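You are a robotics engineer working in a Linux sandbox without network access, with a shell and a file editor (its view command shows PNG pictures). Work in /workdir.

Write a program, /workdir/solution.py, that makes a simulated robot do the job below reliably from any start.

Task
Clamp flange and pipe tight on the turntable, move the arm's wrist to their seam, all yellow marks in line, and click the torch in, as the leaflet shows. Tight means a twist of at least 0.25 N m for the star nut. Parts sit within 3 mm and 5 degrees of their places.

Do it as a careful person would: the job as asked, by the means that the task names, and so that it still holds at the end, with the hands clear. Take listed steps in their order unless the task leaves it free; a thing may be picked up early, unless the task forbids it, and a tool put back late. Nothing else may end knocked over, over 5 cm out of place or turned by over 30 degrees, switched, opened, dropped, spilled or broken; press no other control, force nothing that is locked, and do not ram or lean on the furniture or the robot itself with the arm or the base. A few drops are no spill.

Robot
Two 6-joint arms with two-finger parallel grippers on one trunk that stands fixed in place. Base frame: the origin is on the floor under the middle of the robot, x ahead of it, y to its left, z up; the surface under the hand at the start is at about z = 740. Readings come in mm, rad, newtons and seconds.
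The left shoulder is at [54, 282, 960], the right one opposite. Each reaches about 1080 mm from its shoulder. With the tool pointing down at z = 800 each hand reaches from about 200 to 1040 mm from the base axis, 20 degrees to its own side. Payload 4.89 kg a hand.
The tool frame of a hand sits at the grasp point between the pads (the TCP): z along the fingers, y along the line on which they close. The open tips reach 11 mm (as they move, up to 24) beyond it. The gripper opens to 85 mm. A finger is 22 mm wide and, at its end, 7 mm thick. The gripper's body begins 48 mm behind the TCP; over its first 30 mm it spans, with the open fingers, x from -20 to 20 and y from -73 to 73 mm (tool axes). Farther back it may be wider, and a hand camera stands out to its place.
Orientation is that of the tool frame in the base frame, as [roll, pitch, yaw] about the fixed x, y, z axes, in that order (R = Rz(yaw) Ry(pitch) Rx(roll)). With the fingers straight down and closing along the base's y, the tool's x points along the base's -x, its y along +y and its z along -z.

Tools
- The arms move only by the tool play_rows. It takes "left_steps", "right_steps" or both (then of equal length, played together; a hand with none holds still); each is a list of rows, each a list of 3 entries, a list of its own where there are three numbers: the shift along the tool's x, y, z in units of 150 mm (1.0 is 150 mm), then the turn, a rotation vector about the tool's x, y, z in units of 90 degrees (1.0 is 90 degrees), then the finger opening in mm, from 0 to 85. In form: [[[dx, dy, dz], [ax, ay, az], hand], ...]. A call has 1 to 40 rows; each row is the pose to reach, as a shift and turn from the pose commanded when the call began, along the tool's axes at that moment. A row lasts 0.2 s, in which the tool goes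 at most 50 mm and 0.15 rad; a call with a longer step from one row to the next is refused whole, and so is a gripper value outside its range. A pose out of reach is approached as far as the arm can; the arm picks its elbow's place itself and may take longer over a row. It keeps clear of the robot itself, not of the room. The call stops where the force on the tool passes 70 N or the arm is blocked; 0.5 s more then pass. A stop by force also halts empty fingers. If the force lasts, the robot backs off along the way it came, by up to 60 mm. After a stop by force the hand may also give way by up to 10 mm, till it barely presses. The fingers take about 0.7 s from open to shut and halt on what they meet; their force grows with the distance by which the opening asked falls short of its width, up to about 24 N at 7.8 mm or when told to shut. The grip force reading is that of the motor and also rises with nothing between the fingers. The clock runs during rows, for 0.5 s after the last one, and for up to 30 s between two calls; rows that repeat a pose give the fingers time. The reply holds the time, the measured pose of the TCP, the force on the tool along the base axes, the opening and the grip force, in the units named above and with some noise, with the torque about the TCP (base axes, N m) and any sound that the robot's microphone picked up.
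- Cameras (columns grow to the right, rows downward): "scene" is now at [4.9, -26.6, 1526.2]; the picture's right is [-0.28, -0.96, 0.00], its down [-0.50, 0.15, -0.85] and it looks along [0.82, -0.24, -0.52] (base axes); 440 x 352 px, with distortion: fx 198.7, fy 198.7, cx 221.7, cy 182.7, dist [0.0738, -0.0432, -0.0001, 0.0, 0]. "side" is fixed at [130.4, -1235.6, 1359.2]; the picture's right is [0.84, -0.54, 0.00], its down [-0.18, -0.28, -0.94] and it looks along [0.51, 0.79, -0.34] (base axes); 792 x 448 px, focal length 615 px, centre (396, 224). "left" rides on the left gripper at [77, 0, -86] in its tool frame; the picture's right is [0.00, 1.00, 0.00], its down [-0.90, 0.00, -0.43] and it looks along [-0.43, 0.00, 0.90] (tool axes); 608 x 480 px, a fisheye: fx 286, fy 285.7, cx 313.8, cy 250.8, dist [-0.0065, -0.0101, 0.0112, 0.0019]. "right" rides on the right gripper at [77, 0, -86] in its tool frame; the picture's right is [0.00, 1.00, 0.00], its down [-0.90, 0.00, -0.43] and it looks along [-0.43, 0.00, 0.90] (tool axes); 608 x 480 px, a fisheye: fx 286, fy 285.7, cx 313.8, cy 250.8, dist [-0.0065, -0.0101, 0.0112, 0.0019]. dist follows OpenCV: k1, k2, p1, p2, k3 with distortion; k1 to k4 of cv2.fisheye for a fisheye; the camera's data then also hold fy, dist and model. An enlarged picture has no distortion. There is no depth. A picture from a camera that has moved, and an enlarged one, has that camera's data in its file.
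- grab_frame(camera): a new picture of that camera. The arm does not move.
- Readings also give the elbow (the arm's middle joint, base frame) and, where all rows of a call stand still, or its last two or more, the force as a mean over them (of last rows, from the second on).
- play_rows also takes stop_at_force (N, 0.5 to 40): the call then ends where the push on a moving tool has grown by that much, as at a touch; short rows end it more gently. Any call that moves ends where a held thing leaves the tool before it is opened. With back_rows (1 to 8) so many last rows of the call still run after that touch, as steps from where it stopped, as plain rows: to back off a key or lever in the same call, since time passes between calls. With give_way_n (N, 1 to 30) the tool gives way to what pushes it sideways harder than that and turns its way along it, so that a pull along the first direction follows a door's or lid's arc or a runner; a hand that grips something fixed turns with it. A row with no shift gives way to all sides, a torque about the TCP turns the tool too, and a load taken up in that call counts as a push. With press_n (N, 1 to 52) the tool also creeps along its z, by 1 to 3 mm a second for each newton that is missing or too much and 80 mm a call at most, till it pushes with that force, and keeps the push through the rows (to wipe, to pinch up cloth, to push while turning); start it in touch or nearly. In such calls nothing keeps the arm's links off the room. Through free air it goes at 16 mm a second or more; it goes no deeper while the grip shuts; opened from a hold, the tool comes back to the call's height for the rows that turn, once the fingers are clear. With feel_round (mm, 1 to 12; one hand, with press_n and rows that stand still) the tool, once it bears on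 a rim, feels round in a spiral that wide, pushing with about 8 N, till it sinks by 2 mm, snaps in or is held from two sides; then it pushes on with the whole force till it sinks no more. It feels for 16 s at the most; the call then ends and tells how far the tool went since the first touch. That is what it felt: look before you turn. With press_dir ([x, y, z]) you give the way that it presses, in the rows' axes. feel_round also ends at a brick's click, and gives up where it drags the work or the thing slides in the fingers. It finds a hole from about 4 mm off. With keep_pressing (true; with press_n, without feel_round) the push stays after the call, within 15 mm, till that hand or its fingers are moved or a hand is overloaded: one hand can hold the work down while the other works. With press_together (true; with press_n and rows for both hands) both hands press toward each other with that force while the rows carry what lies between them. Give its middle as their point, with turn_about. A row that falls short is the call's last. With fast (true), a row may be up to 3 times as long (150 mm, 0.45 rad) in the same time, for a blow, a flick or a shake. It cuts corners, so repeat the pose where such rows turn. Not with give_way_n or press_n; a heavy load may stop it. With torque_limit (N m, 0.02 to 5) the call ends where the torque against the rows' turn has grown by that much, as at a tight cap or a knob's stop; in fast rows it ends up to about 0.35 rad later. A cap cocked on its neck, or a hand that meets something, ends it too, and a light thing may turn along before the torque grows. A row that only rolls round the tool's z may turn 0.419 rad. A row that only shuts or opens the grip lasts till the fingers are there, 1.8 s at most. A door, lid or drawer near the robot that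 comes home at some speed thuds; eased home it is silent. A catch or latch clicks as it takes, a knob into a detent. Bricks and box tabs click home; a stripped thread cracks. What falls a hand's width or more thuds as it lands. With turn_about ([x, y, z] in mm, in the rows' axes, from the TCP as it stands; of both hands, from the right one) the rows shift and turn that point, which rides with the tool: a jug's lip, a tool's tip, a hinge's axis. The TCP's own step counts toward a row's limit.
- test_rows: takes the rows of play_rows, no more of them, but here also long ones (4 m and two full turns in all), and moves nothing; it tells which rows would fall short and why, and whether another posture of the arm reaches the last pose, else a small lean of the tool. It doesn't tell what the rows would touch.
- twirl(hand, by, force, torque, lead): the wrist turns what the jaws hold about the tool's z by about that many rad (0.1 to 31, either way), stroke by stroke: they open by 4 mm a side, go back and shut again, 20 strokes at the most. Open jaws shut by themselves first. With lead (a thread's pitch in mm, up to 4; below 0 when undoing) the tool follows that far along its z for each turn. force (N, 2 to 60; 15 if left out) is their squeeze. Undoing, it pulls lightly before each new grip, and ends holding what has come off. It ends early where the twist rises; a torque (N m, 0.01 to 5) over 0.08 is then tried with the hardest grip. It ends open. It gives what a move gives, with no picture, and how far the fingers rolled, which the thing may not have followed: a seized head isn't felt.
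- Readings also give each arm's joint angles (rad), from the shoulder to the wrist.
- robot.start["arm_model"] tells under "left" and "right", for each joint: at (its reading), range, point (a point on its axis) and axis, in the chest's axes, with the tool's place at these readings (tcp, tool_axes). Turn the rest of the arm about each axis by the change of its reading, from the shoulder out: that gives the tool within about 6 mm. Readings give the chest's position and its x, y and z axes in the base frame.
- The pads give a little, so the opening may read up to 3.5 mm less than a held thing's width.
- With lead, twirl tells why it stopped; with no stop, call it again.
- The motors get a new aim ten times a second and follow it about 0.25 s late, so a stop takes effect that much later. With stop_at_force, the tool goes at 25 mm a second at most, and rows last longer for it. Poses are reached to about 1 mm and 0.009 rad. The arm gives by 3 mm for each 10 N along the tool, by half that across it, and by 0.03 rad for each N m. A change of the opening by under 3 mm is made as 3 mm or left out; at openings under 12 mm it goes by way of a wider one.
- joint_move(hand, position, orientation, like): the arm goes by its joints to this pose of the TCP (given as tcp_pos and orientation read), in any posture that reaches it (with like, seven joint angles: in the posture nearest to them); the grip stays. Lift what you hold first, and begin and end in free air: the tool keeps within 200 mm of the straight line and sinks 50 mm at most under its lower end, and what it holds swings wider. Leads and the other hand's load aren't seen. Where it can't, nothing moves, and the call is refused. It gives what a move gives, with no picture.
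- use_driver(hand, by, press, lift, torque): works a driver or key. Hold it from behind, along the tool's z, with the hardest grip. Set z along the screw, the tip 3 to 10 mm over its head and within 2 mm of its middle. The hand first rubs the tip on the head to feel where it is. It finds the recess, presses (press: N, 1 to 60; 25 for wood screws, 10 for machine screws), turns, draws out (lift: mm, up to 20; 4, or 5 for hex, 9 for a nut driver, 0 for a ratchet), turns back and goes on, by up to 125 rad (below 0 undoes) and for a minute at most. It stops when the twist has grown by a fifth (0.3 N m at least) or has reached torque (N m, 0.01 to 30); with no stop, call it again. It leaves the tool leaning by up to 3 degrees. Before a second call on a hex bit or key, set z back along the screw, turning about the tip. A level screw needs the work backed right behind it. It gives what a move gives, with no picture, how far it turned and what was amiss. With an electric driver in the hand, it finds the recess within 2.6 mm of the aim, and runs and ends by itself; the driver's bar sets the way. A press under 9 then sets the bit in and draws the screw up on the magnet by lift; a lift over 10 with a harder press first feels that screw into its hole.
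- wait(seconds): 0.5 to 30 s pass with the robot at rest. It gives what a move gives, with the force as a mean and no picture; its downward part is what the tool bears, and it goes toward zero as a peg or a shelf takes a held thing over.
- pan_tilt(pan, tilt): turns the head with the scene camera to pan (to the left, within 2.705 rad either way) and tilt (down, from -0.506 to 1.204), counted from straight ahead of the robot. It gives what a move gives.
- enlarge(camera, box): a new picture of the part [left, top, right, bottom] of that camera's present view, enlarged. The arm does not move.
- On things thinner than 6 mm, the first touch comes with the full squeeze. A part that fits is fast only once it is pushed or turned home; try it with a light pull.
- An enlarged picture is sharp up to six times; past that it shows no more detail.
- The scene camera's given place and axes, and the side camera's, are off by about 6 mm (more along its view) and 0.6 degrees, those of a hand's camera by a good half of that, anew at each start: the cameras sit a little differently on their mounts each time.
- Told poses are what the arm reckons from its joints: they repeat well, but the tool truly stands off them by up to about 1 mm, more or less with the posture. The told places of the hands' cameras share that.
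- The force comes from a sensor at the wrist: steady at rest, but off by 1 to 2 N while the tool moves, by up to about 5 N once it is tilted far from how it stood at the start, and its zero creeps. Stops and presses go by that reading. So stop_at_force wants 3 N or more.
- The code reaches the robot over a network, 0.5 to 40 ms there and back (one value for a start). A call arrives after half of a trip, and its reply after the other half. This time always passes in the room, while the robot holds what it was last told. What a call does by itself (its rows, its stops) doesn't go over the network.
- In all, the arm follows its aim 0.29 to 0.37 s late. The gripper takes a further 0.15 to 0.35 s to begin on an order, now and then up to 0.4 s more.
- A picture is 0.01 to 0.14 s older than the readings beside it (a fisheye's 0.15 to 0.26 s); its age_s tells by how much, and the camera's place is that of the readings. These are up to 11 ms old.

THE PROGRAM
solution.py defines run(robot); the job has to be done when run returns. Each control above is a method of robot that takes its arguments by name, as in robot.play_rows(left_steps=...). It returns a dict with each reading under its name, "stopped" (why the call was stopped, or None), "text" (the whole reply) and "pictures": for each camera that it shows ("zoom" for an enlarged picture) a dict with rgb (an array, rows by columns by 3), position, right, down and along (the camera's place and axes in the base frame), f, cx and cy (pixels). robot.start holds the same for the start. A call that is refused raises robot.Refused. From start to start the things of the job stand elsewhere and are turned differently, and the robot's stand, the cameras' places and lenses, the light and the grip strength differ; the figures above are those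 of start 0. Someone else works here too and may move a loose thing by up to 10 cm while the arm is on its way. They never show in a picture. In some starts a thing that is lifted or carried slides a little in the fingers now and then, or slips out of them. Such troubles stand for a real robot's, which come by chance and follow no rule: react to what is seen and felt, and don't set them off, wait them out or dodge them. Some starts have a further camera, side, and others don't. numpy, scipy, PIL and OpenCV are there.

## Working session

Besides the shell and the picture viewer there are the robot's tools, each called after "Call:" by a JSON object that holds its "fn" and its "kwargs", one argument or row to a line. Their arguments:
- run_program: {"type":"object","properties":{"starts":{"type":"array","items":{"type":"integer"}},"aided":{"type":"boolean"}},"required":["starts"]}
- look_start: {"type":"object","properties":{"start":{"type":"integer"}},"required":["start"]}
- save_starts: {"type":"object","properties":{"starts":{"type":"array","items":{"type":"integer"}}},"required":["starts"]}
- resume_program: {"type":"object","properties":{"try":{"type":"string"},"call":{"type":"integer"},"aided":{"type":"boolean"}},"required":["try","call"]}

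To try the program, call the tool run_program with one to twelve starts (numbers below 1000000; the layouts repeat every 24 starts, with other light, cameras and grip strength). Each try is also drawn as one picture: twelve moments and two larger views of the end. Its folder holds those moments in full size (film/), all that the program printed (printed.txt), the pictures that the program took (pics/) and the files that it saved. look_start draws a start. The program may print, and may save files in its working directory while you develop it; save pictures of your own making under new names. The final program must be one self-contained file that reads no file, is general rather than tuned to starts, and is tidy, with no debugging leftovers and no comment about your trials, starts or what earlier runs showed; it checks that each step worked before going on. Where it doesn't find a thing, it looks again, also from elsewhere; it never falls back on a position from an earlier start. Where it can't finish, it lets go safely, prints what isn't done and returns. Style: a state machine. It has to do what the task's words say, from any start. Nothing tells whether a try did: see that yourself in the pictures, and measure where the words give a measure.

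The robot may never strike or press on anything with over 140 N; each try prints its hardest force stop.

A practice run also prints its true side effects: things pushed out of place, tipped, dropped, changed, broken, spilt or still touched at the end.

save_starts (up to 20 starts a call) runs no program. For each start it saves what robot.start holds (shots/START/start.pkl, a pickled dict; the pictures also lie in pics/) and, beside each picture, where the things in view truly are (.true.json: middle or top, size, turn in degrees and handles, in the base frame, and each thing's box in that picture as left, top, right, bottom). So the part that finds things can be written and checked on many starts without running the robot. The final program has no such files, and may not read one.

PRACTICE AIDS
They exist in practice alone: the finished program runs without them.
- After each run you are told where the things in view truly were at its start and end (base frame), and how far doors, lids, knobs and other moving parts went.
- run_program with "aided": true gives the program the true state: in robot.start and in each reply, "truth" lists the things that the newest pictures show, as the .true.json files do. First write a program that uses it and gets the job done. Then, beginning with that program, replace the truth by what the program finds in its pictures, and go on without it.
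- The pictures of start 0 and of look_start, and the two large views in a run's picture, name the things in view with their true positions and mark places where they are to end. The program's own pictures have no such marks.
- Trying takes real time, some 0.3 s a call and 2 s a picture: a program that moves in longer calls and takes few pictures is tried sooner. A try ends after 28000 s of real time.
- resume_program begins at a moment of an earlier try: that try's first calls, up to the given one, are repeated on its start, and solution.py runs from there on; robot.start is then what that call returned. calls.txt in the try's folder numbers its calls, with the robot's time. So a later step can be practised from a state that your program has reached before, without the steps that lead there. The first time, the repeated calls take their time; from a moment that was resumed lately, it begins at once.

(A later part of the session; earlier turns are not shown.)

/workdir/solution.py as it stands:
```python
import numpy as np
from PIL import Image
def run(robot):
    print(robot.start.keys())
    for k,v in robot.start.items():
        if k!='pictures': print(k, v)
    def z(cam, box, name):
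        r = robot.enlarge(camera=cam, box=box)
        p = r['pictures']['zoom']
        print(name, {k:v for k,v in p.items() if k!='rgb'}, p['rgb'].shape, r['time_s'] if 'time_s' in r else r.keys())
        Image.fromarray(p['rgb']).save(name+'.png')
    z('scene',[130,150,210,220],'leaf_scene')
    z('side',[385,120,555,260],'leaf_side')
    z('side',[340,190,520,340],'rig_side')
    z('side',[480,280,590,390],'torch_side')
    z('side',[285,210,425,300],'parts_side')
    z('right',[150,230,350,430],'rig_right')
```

View /workdir/my/a.png

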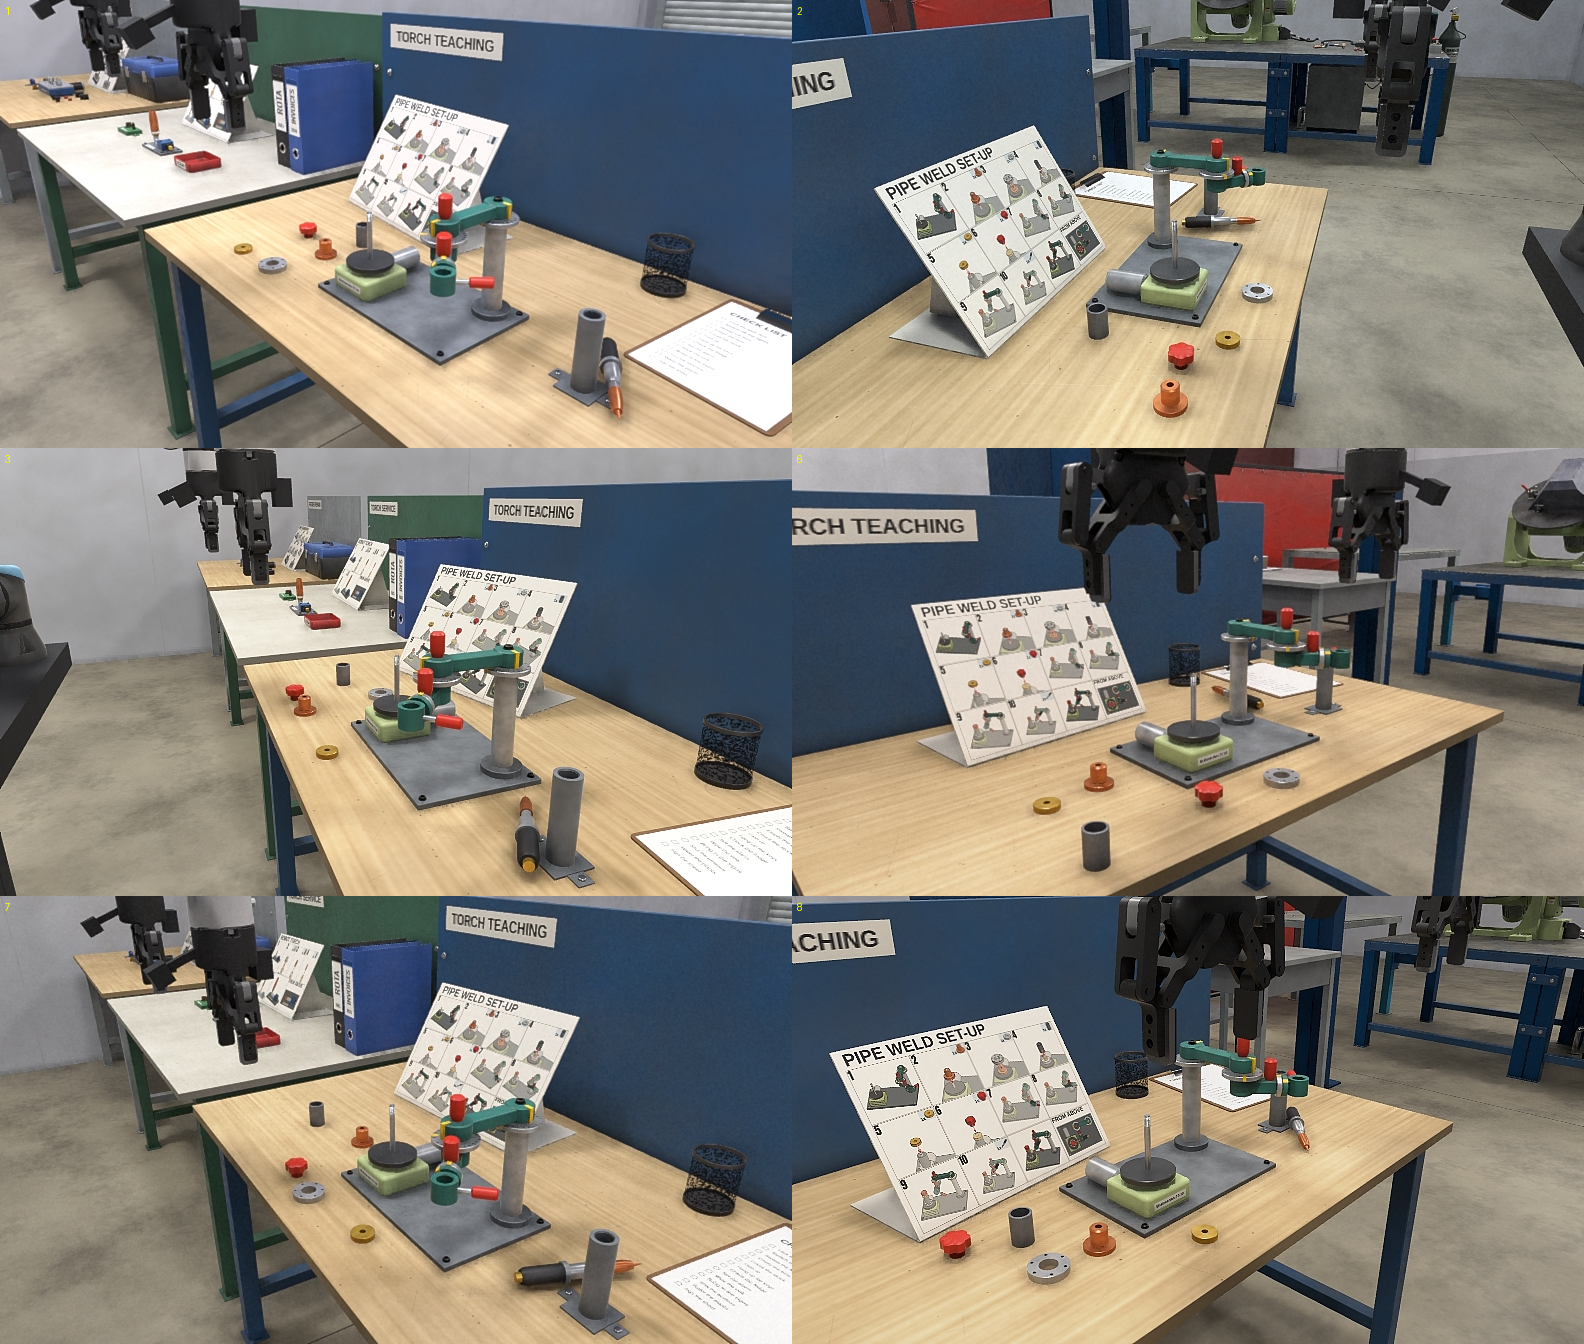

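View /workdir/my/b.png

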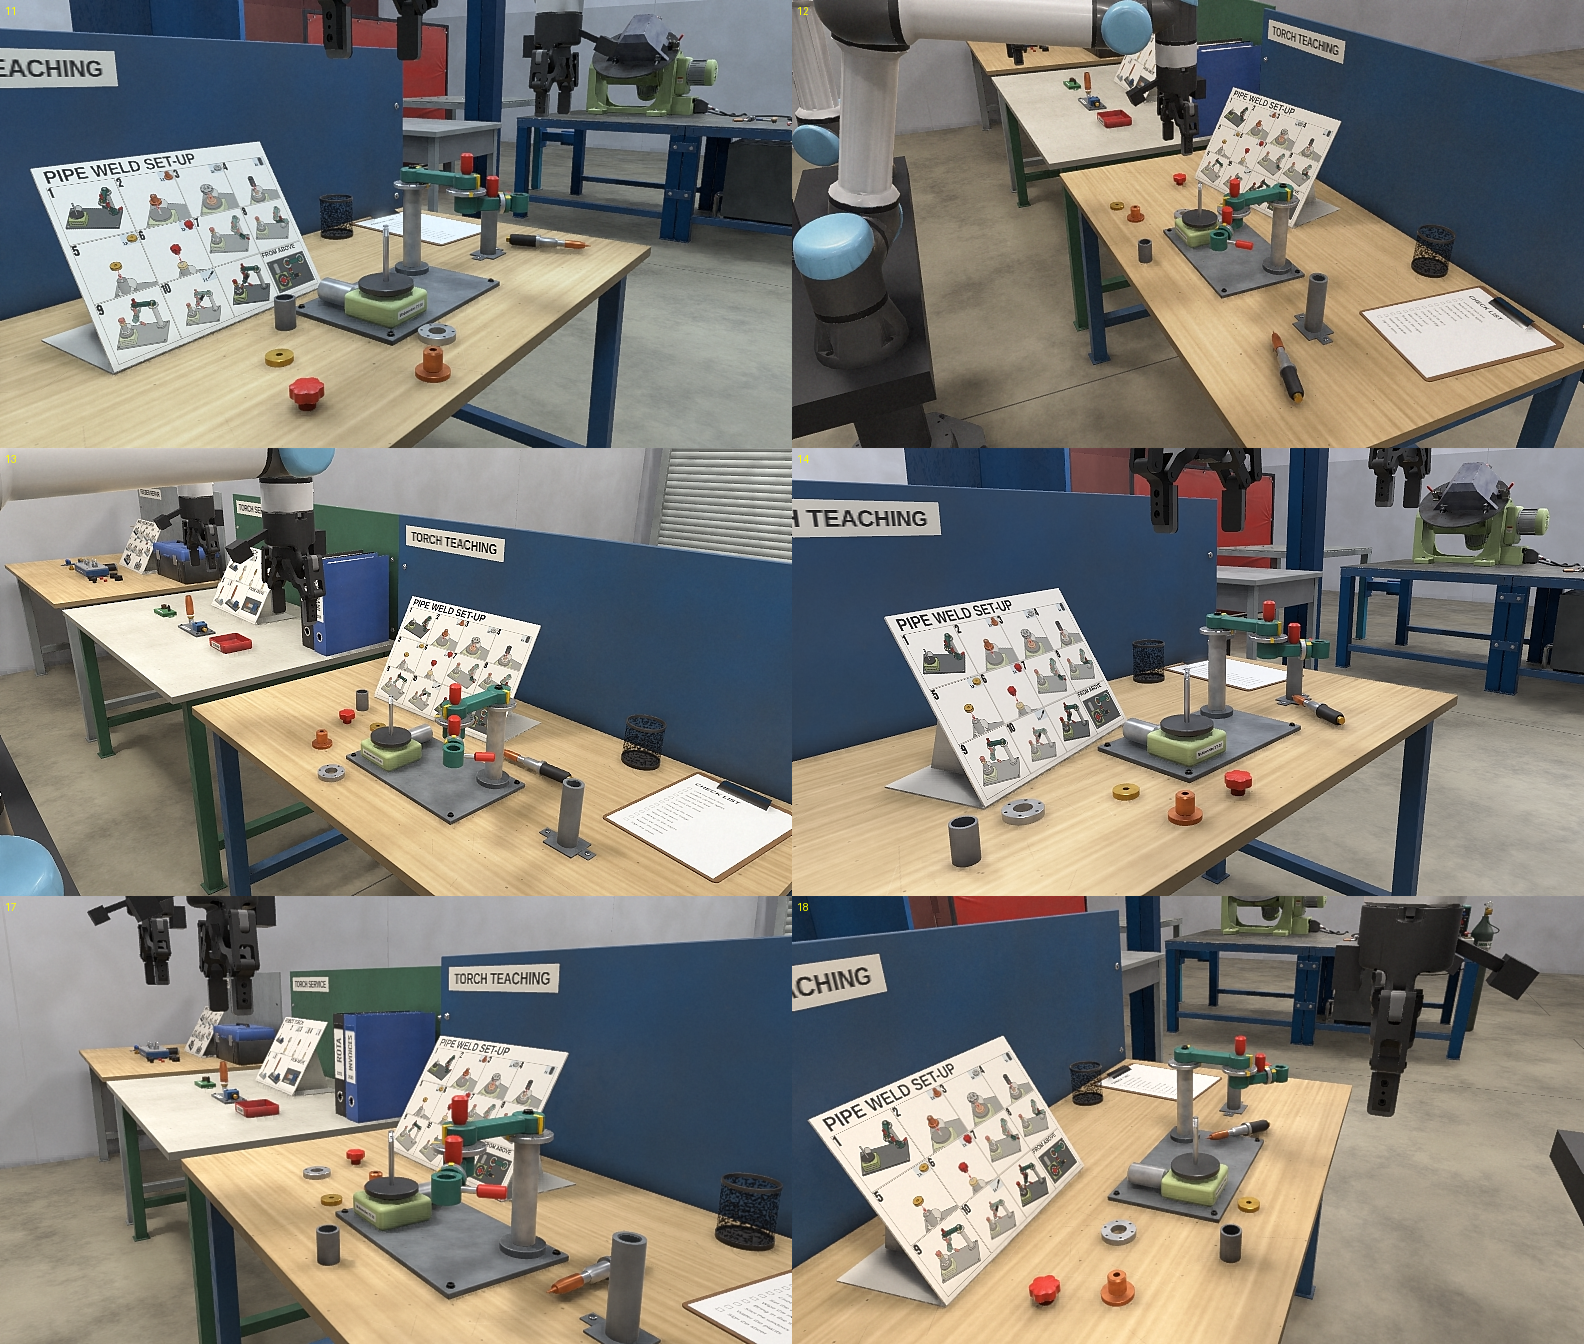

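View /workdir/my/c.png

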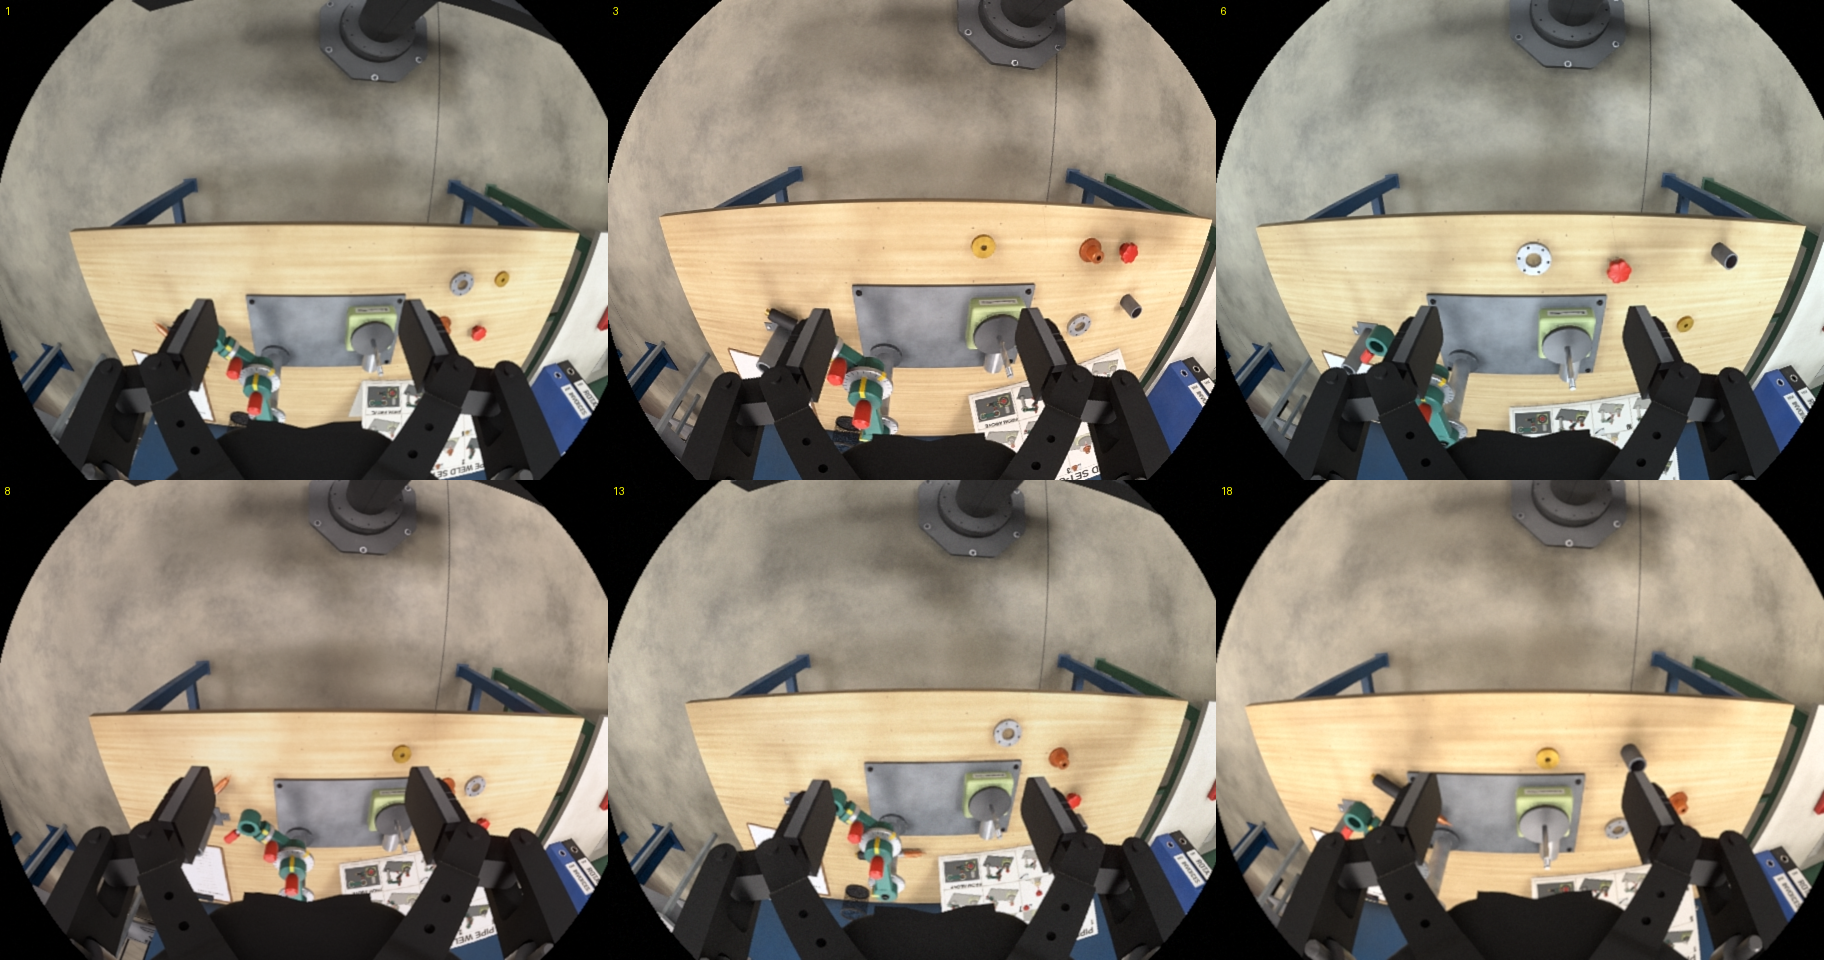

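```bash
cd /workdir; mkdir -p dev; cat > dev/lib0.py <<'EOF'
import numpy as np, time, pickle
from PIL import Image
from scipy.spatial.transform import Rotation as Rot, Slerp
def R_of(rpy): return Rot.from_euler('xyz', rpy).as_matrix()
def Rz(a): return Rot.from_euler('z', a, degrees=True).as_matrix()
def Ry(a): return Rot.from_euler('y', a, degrees=True).as_matrix()
def Rx(a): return Rot.from_euler('x', a, degrees=True).as_matrix()
DOWN=np.diag([-1.,1,-1])
class B:
    def __init__(s, robot):
        s.r=robot; s.last=dict(robot.start); s.open={h:min(85.,robot.start[h+'_opening']) for h in('left','right')}
        s.n=0
    def upd(s,r):
        for k,v in r.items():
            s.last[k]=v
        return r
    def pose(s,h): return np.array(s.last[h+'_tcp_pos'],float), R_of(s.last[h+'_orientation'])
    def rows(s,h,p,R,opening=None,step=40,astep=.13,hold=0):
        p0,R0=s.pose(h)
        if p is None: p=p0
        if R is None: R=R0
        if opening is not None: s.open[h]=opening
        d=R0.T@(np.array(p,float)-p0); rv=Rot.from_matrix(R0.T@R).as_rotvec()
        n=max(1,int(np.ceil(max(np.linalg.norm(d)/step,np.linalg.norm(rv)/astep))))
        rows=[[list(d*k/n/150),list(rv*k/n/(np.pi/2)),s.open[h]] for k in range(1,n+1)]
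        return rows+[rows[-1]]*hold
    def move(s,h,p=None,R=None,opening=None,step=40,astep=.13,hold=0,**kw):
        while True:
            rows=s.rows(h,p,R,opening,step,astep,hold)
            t=time.time()
            r=s.upd(s.r.play_rows(**{h+'_steps':rows[:40]},**kw))
            if len(rows)<=40+hold or r['stopped']: break
        print('move',h,None if p is None else np.round(p,1),'->',r[h+'_tcp_pos'],r[h+'_orientation'],'F',r[h+'_wrist_force'],'T',r[h+'_wrist_torque'],'op',r[h+'_opening'],r[h+'_grip_force'],r['stopped'],'t',r['time_s'])
        return r
    def save(s,name,p):
        Image.fromarray(p['rgb']).save(name+'.png')
        pickle.dump({k:(np.array(v) if k=='rgb' else v) for k,v in p.items()},open(name+'.pkl','wb'))
    def zoom(s,cam,box,name):
        p=s.r.enlarge(camera=cam,box=[int(b) for b in box])['pictures']['zoom']; s.save(name,p); return p
    def grab(s,cam,name):
        r=s.r.grab_frame(camera=cam); p=r['pictures'][cam]; s.save(name,p); return p
    def campose(s,cam_pos,target,roll=0):
        """tool pose such that hand camera at cam_pos looks at target, picture's down as near as possible to up/forward"""
        a=np.array(target,float)-cam_pos; a/=np.linalg.norm(a)
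        r=np.cross([0,0,1.],a); 
        r=r/np.linalg.norm(r) if np.linalg.norm(r)>1e-3 else np.array([0,1.,0])
        r=Rot.from_rotvec(a*np.radians(roll)).apply(r)
        d=np.cross(a,r)
        C=np.array([[0,1,0],[-.9026,0,-.4305],[-.4305,0,.9026]]).T
        R=np.array([r,d,a]).T@C.T
        return np.array(cam_pos)-R@np.array([77,0,-86.]),R
def project(p,X):
    X=np.atleast_2d(np.array(X,float))-p['position']
    x,y,z=X@p['right'],X@p['down'],X@p['along']
    if p.get('model')=='fisheye':
        r=np.hypot(x,y)+1e-9; th=np.arctan2(r,z); k=p['dist']
        td=th*(1+k[0]*th**2+k[1]*th**4+k[2]*th**6+k[3]*th**8)
        return np.c_[p['cx']+p['f']*td*x/r,p['cy']+p['fy']*td*y/r]
    x,y=x/z,y/z
    if p.get('model')=='radial':
        k1,k2,p1,p2,k3=p['dist']; r2=x*x+y*y; g=1+k1*r2+k2*r2**2+k3*r2**3
        x,y=x*g+2*p1*x*y+p2*(r2+2*x*x),y*g+p1*(r2+2*y*y)+2*p2*x*y
    return np.c_[p['cx']+p['f']*x,p['cy']+p.get('fy',p['f'])*y]
EOF
cat > dev/e1.py <<'EOF'
def run(robot):
    b=B(robot)
    b.move('right',[600,-450,1100],DOWN)
    p,R=b.campose(np.array([830,20,1080.]),[1250,20,900])
    t=time.time()
    r=b.move('left',p,R,hold=2)
    print(time.time()-t, r.keys(), r['pictures'].keys()); print(r['text'])
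    pic=b.grab('left','l0')
    for i in range(4):
        for j in range(3):
            b.zoom('left',[170+i*72,40+j*72,170+i*72+100,40+j*72+100],f'z{i}{j}')
EOF
cat dev/lib0.py dev/e1.py > solution.py
```

```text
(no output)
```

Call:
{"fn": "run_program", "kwargs": {
  "starts": [0],
  "aided": true
}}

```text
start 0: the program ran to its end; ended at 7 s after 15 calls; force stops 0; side effects: none; picture: runs/003_start0/film.png
truly, at the start (base frame, mm): copper mandrel middle [706.0, -52.0, 758.0], turned -99.0 degrees; steel flange middle [851.0, 43.0, 746.0], turned 94.0 degrees; pipe stub middle [718.0, 58.0, 765.0], turned -52.0 degrees; brass clamp washer middle [983.0, 39.0, 745.0], turned -174.0 degrees; star nut middle [796.0, 250.0, 755.0], turned -110.0 degrees; teaching torch middle [893.0, -489.0, 756.0], turned -45.0 degrees; forearm middle [788.0, -352.0, 910.0], turned to 45.0 degrees (shut 15.0, open 120.0); wrist middle [743.0, -412.0, 901.0], turned to 0.0 degrees (shut 0.0, open 60.0); upper arm middle [856.0, -340.0, 945.0], turned to 90.0 degrees (shut -15.0, open 105.0)
truly, at the end (base frame, mm): copper mandrel middle [706.0, -52.0, 758.0], turned -99.0 degrees; steel flange middle [851.0, 43.0, 746.0], turned 94.0 degrees; pipe stub middle [718.0, 58.0, 765.0], turned -52.0 degrees; brass clamp washer middle [983.0, 39.0, 745.0], turned -174.0 degrees; star nut middle [796.0, 250.0, 755.0], turned -110.0 degrees; teaching torch middle [893.0, -489.0, 756.0], turned -45.0 degrees; wrist middle [743.0, -412.0, 901.0], turned to 0.0 degrees (shut 0.0, open 60.0); forearm middle [788.0, -352.0, 910.0], turned to 45.0 degrees (shut 15.0, open 120.0); leaflet middle [1132.0, -21.0, 873.0], turned -87.0 degrees; upper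 arm middle [856.0, -340.0, 945.0], turned to 90.0 degrees (shut -15.0, open 105.0)
truly, parts that move: forearm turns from 15 (shut) to 120 (open) degrees: 45 at the start, 45 to 45 on the way, 45 at the end; wrist turns from 0 (shut) to 60 (open) degrees: 0 at the start, 0 to 0 on the way, 0 at the end; upper arm turns from -15 (shut) to 105 (open) degrees: 90 at the start, 90 to 90 on the way, 90 at the end
move right [ 600 -450 1100] -> [600.0, -449.5, 1100.1] [3.14, 0.002, 3.142] F [-0.3, 0.2, -0.2] T [-0.03, -0.03, -0.02] op 85.2 0.1 None t 1.4
move left [ 944.6   20.  1066.2] -> [944.0, 19.4, 1066.7] [3.138, 0.724, 3.135] F [1.4, -0.4, -0.4] T [0.05, 0.12, -0.01] op 85.2 0.1 None t 4.5
3.3719162940979004 dict_keys(['stopped', 'text', 'time_s', 'left_tcp_pos', 'left_orientation', 'left_wrist_force', 'left_mean force', 'left_wrist_torque', 'left_opening', 'left_grip_force', 'left_joint angles', 'left_elbow', 'right_tcp_pos', 'right_orientation', 'right_wrist_force', 'right_mean force', 'right_wrist_torque', 'right_opening', 'right_grip_force', 'right_joint angles', 'right_elbow', "left joints allow a turn about the tool's z of", 'chest position', 'chest axes', 'head pan, tilt', 'truth', 'pictures']) dict_keys([])
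time_s: 4.5
left_tcp_pos: [944.0, 19.4, 1066.7]
left_orientation: [3.138, 0.724, 3.135]
left_wrist_force: [1.4, -0.4, -0.4]
left_mean force: [1.83, -0.73, 0.17]
left_wrist_torque: [0.05, 0.12, -0.01]
left_opening: 85.2
left_grip_force: 0.1
left_joint angles: [0.342, 0.958, 0.0, 0.665, 2.318, 1.794, 0.257]
left_elbow: [384.9, 297.1, 1204.0]
right_tcp_pos: [599.8, -449.8, 1100.1]
right_orientation: [3.142, 0.0, 3.14]
right_wrist_force: [0.2, -0.2, -0.1]
right_mean force: [0.09, 0.1, -0.25]
right_wrist_torque: [0.01, 0.03, 0.01]
right_opening: 85.2
right_grip_force: 0.0
right_joint angles: [-0.305, 0.08, 0.0, 1.597, 1.677, 1.571, -0.304]
right_elbow: [94.0, -424.1, 1384.0]
left joints allow a turn about the tool's z of: [3.316, -2.793]
chest position: [-0.1, -0.1, 959.9]
chest axes: [[1.0, -0.0001, 0.0], [0.0001, 1.0, 0.0], [0.0, 0.0, 1.0]]
head pan, tilt: [-0.284, 0.55]
```

View /workdir/runs/003_start0/l0.png

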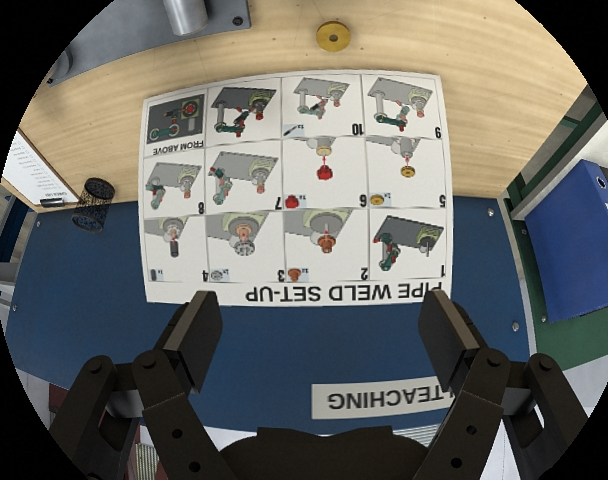

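```bash
cd /workdir; cat > dev/e1.py <<'EOF'
def run(robot):
    b=B(robot)
    xs=[447,366,283,205,143]; ys=[284,211,139,72]
    for j in range(3):
        for i in range(4):
            cx=(xs[i]+xs[i+1])/2; cy=(ys[j]+ys[j+1])/2+(10 if (i==3 and j==2) else 0)
            b.zoom('left',[cx-46,cy-42,cx+46,cy+42],f'z{j*4+i+1:02d}')
EOF
cat dev/lib0.py dev/e1.py > solution.py; cat runs/003_start0/calls.txt | cut -c1-200
```

```text
1 1.4 s play_rows
2 4.5 s play_rows
3 4.5 s grab_frame
4 4.7 s enlarge
5 4.9 s enlarge
6 5.1 s enlarge
7 5.4 s enlarge
8 5.6 s enlarge
9 5.9 s enlarge
10 6.1 s enlarge
11 6.4 s enlarge
12 6.6 s enlarge
13 6.9 s enlarge
14 7.1 s enlarge
15 7.4 s enlarge
```

Call:
{"fn": "resume_program", "kwargs": {
  "try": "003_start0",
  "call": 2
}}

```text
start 0: the program ran to its end; ended at 7 s after 12 calls; force stops 0; side effects: none; picture: runs/004_start0/film.png
truly, at the start (base frame, mm): copper mandrel middle [706.0, -52.0, 758.0], turned -99.0 degrees; steel flange middle [851.0, 43.0, 746.0], turned 94.0 degrees; pipe stub middle [718.0, 58.0, 765.0], turned -52.0 degrees; brass clamp washer middle [983.0, 39.0, 745.0], turned -174.0 degrees; star nut middle [796.0, 250.0, 755.0], turned -110.0 degrees; teaching torch middle [893.0, -489.0, 756.0], turned -45.0 degrees; forearm middle [788.0, -352.0, 910.0], turned to 45.0 degrees (shut 15.0, open 120.0); wrist middle [743.0, -412.0, 901.0], turned to 0.0 degrees (shut 0.0, open 60.0); upper arm middle [856.0, -340.0, 945.0], turned to 90.0 degrees (shut -15.0, open 105.0)
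truly, at the end (base frame, mm): copper mandrel middle [706.0, -52.0, 758.0], turned -99.0 degrees; steel flange middle [851.0, 43.0, 746.0], turned 94.0 degrees; pipe stub middle [718.0, 58.0, 765.0], turned -52.0 degrees; brass clamp washer middle [983.0, 39.0, 745.0], turned -174.0 degrees; star nut middle [796.0, 250.0, 755.0], turned -110.0 degrees; teaching torch middle [893.0, -489.0, 756.0], turned -45.0 degrees; wrist middle [743.0, -412.0, 901.0], turned to 0.0 degrees (shut 0.0, open 60.0); forearm middle [788.0, -352.0, 910.0], turned to 45.0 degrees (shut 15.0, open 120.0); leaflet middle [1132.0, -21.0, 873.0], turned -87.0 degrees; upper arm middle [856.0, -340.0, 945.0], turned to 90.0 degrees (shut -15.0, open 105.0)
truly, parts that move: forearm turns from 15 (shut) to 120 (open) degrees: 45 at the start, 45 to 45 on the way, 45 at the end; wrist turns from 0 (shut) to 60 (open) degrees: 0 at the start, 0 to 0 on the way, 0 at the end; upper arm turns from -15 (shut) to 105 (open) degrees: 90 at the start, 90 to 90 on the way, 90 at the end
```

```bash
cd /workdir; cat > dev/m.py <<'EOF'
import sys
from PIL import Image,ImageDraw
out=sys.argv[1]; nc=int(sys.argv[2]); opt=sys.argv[3]; fs=sys.argv[4:]
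ims=[Image.open(f).convert('RGB') for f in fs]
if 'r' in opt: ims=[i.rotate(180) for i in ims]
import re
m=re.search(r's([\d.]+)',opt)
if m: ims=[i.resize((int(i.width*float(m[1])),int(i.height*float(m[1]))),Image.LANCZOS) for i in ims]
if 'n' in opt:
    for i,f in zip(ims,fs): ImageDraw.Draw(i).text((4,4),'/'.join(f.split('/')[-2:]),fill=(255,255,0))
w=max(i.width for i in ims);h=max(i.height for i in ims)
M=Image.new('RGB',(w*nc,h*((len(ims)+nc-1)//nc)))
for k,i in enumerate(ims): M.paste(i,((k%nc)*w,(k//nc)*h))
M.save(out)
EOF
d=runs/004_start0; python3 dev/m.py my/a.png 3 r $d/z0[1-6].png; python3 dev/m.py my/b.png 3 r $d/z0[7-9].png $d/z1*.png
```

```text
(no output)
```

View /workdir/my/a.png

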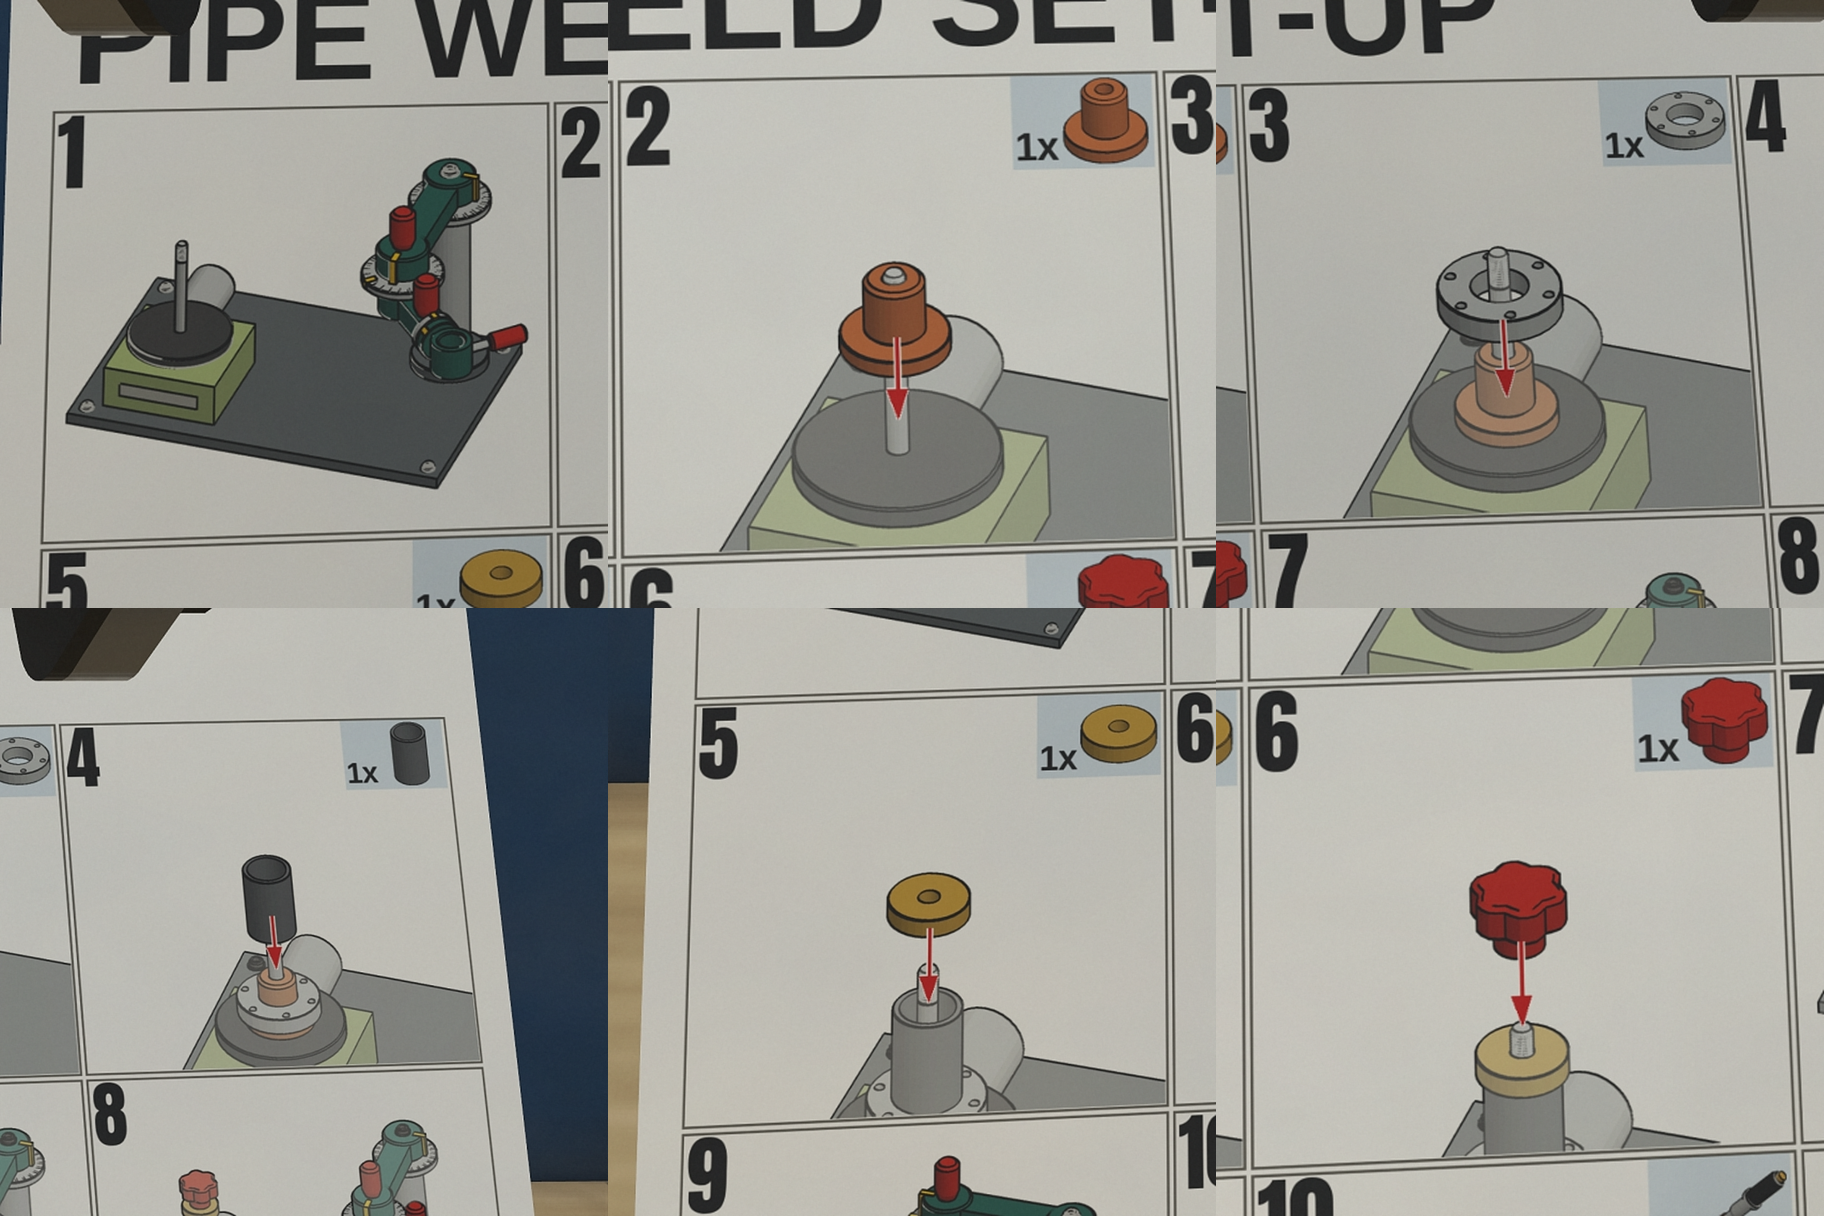

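View /workdir/my/b.png

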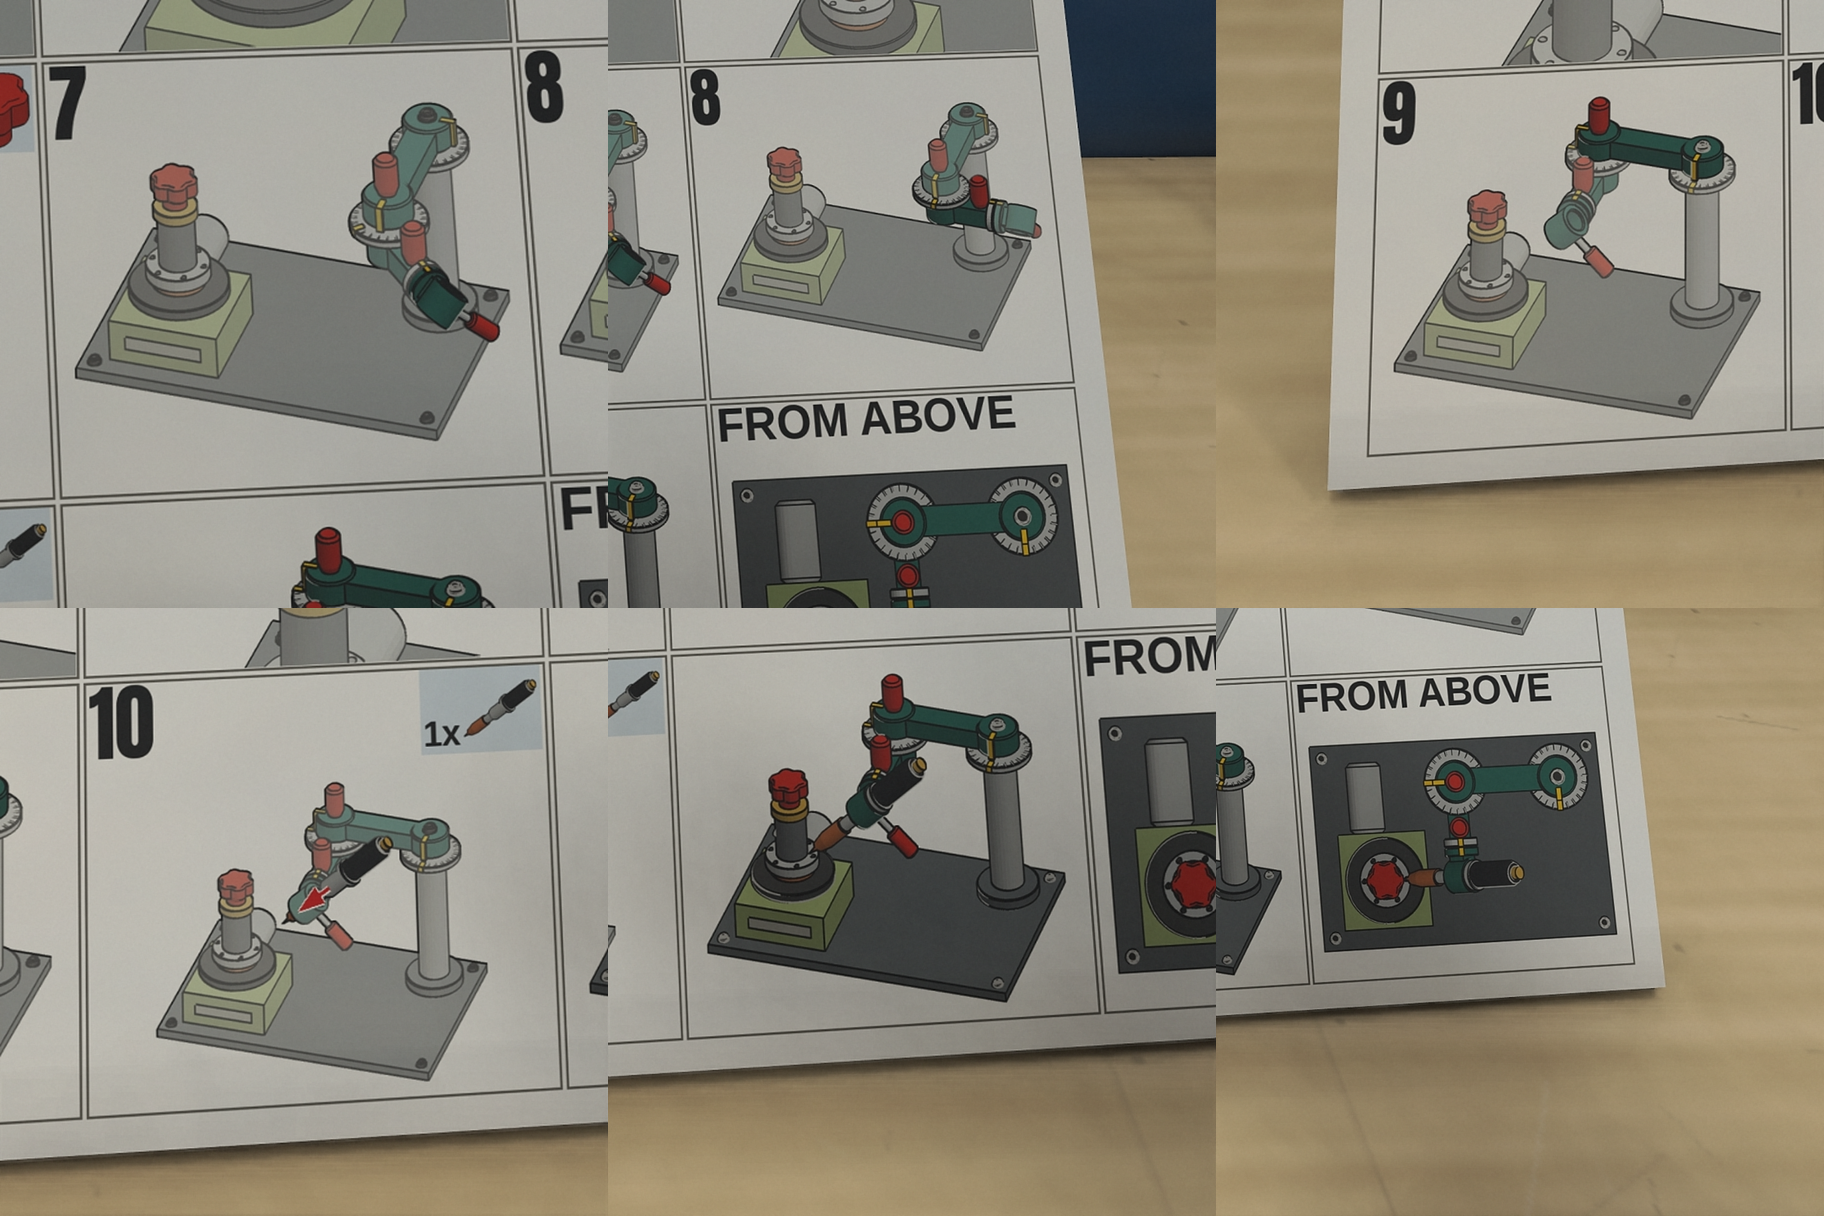

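```bash
cd /workdir; python3 -c "
import cv2,scipy,numpy; print(cv2.__version__, scipy.__version__, numpy.__version__, hasattr(cv2,'SIFT_create'))"
cat >> dev/lib0.py <<'EOF'
def zoom_at(b,h,target,half,name):
    p,R=b.pose(h)
    c=dict(b.r.start['pictures'][h]) if not hasattr(b,'cam0') else None
    if c is not None: b.cam0=c
    c=dict(b.cam0)
    C=np.array([[0,1,0],[-.9026,0,-.4305],[-.4305,0,.9026]])
    c.update(position=p+R@[77,0,-86.],right=R@C[0],down=R@C[1],along=R@C[2])
    u=project(c,target)[0]; d=np.linalg.norm(np.array(target)-c['position'])
    w=max(51,286*half/d)
    u=np.clip(u,[w,w],[608-w,480-w])
    z=b.r.enlarge(camera=h,box=[int(u[0]-w),int(u[1]-w),int(u[0]+w),int(u[1]+w)])['pictures']['zoom']
    z=dict(z); z['tool']=(p,R); b.save(name,z); return z
def view(b,h,cam,target,name,zooms=(),roll=0):
    p,R=b.campose(np.array(cam,float),target,roll)
    r=b.move(h,p,R,hold=2)
    pic=dict(b.r.grab_frame(camera=h)['pictures'][h]); pic['tool']=b.pose(h); b.save(name,pic)
    for i,(t,half) in enumerate(zooms): zoom_at(b,h,t,half,f'{name}_{i}')
EOF
cat > dev/e1.py <<'EOF'
def run(robot):
    b=B(robot)
    b.move('left',[500,420,1100],DOWN)
    h='right'
    stud=[820,-140,850]; wr=[745,-405,905]; el=[800,-340,940]; sh=[920,-340,940]; torch=[893,-489,756]
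    def flat(p,yaw,name,zooms):
        b.move(h,p,Rz(yaw)@DOWN,hold=2)
        pic=dict(b.r.grab_frame(camera=h)['pictures'][h]); pic['tool']=b.pose(h); b.save(name,pic)
        for i,(t,half) in enumerate(zooms): zoom_at(b,h,t,half,f'{name}_{i}')
    b.move(h,[780,-200,1060],DOWN)
    for k,yaw in enumerate([-90,0,90,165]):
        flat([790,-170,960],yaw,f'a{k}',[(stud,70)])
    b.move(h,[790,-170,1060],DOWN)
    flat([850,-340,1030],0,'b0',[(el,70),(sh,70),(wr,70)])
    flat([850,-500,1030],0,'b1',[(torch,110),(wr,70)])
    flat([850,-560,920],0,'b2',[(torch,110)])
    b.move(h,[750,-500,1060],DOWN)
    b.move(h,[600,-400,1060],DOWN)
    view(b,h,[520,-420,980],[800,-380,920],'c0',[(wr,70),(el,70),([900,-520,800],110)])
    view(b,h,[560,-250,960],[800,-250,900],'c1',[(wr,70),(el,70),(stud,80)])
    view(b,h,[560,-120,880],[820,-140,840],'c2',[(stud,80),([706,-52,758],35),([718,58,765],35)])
    b.move(h,[650,-100,1000],DOWN)
    flat([740,-50,860],0,'d0',[([706,-52,758],35),([718,58,765],35),([851,43,746],35)])
    flat([800,50,860],0,'d1',[([851,43,746],35),([718,58,765],35),([983,39,745],35),([796,250,755],35)])
EOF
cat dev/lib0.py dev/e1.py > solution.py
```

```text
4.12.0 1.16.1 2.3.5 True
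```

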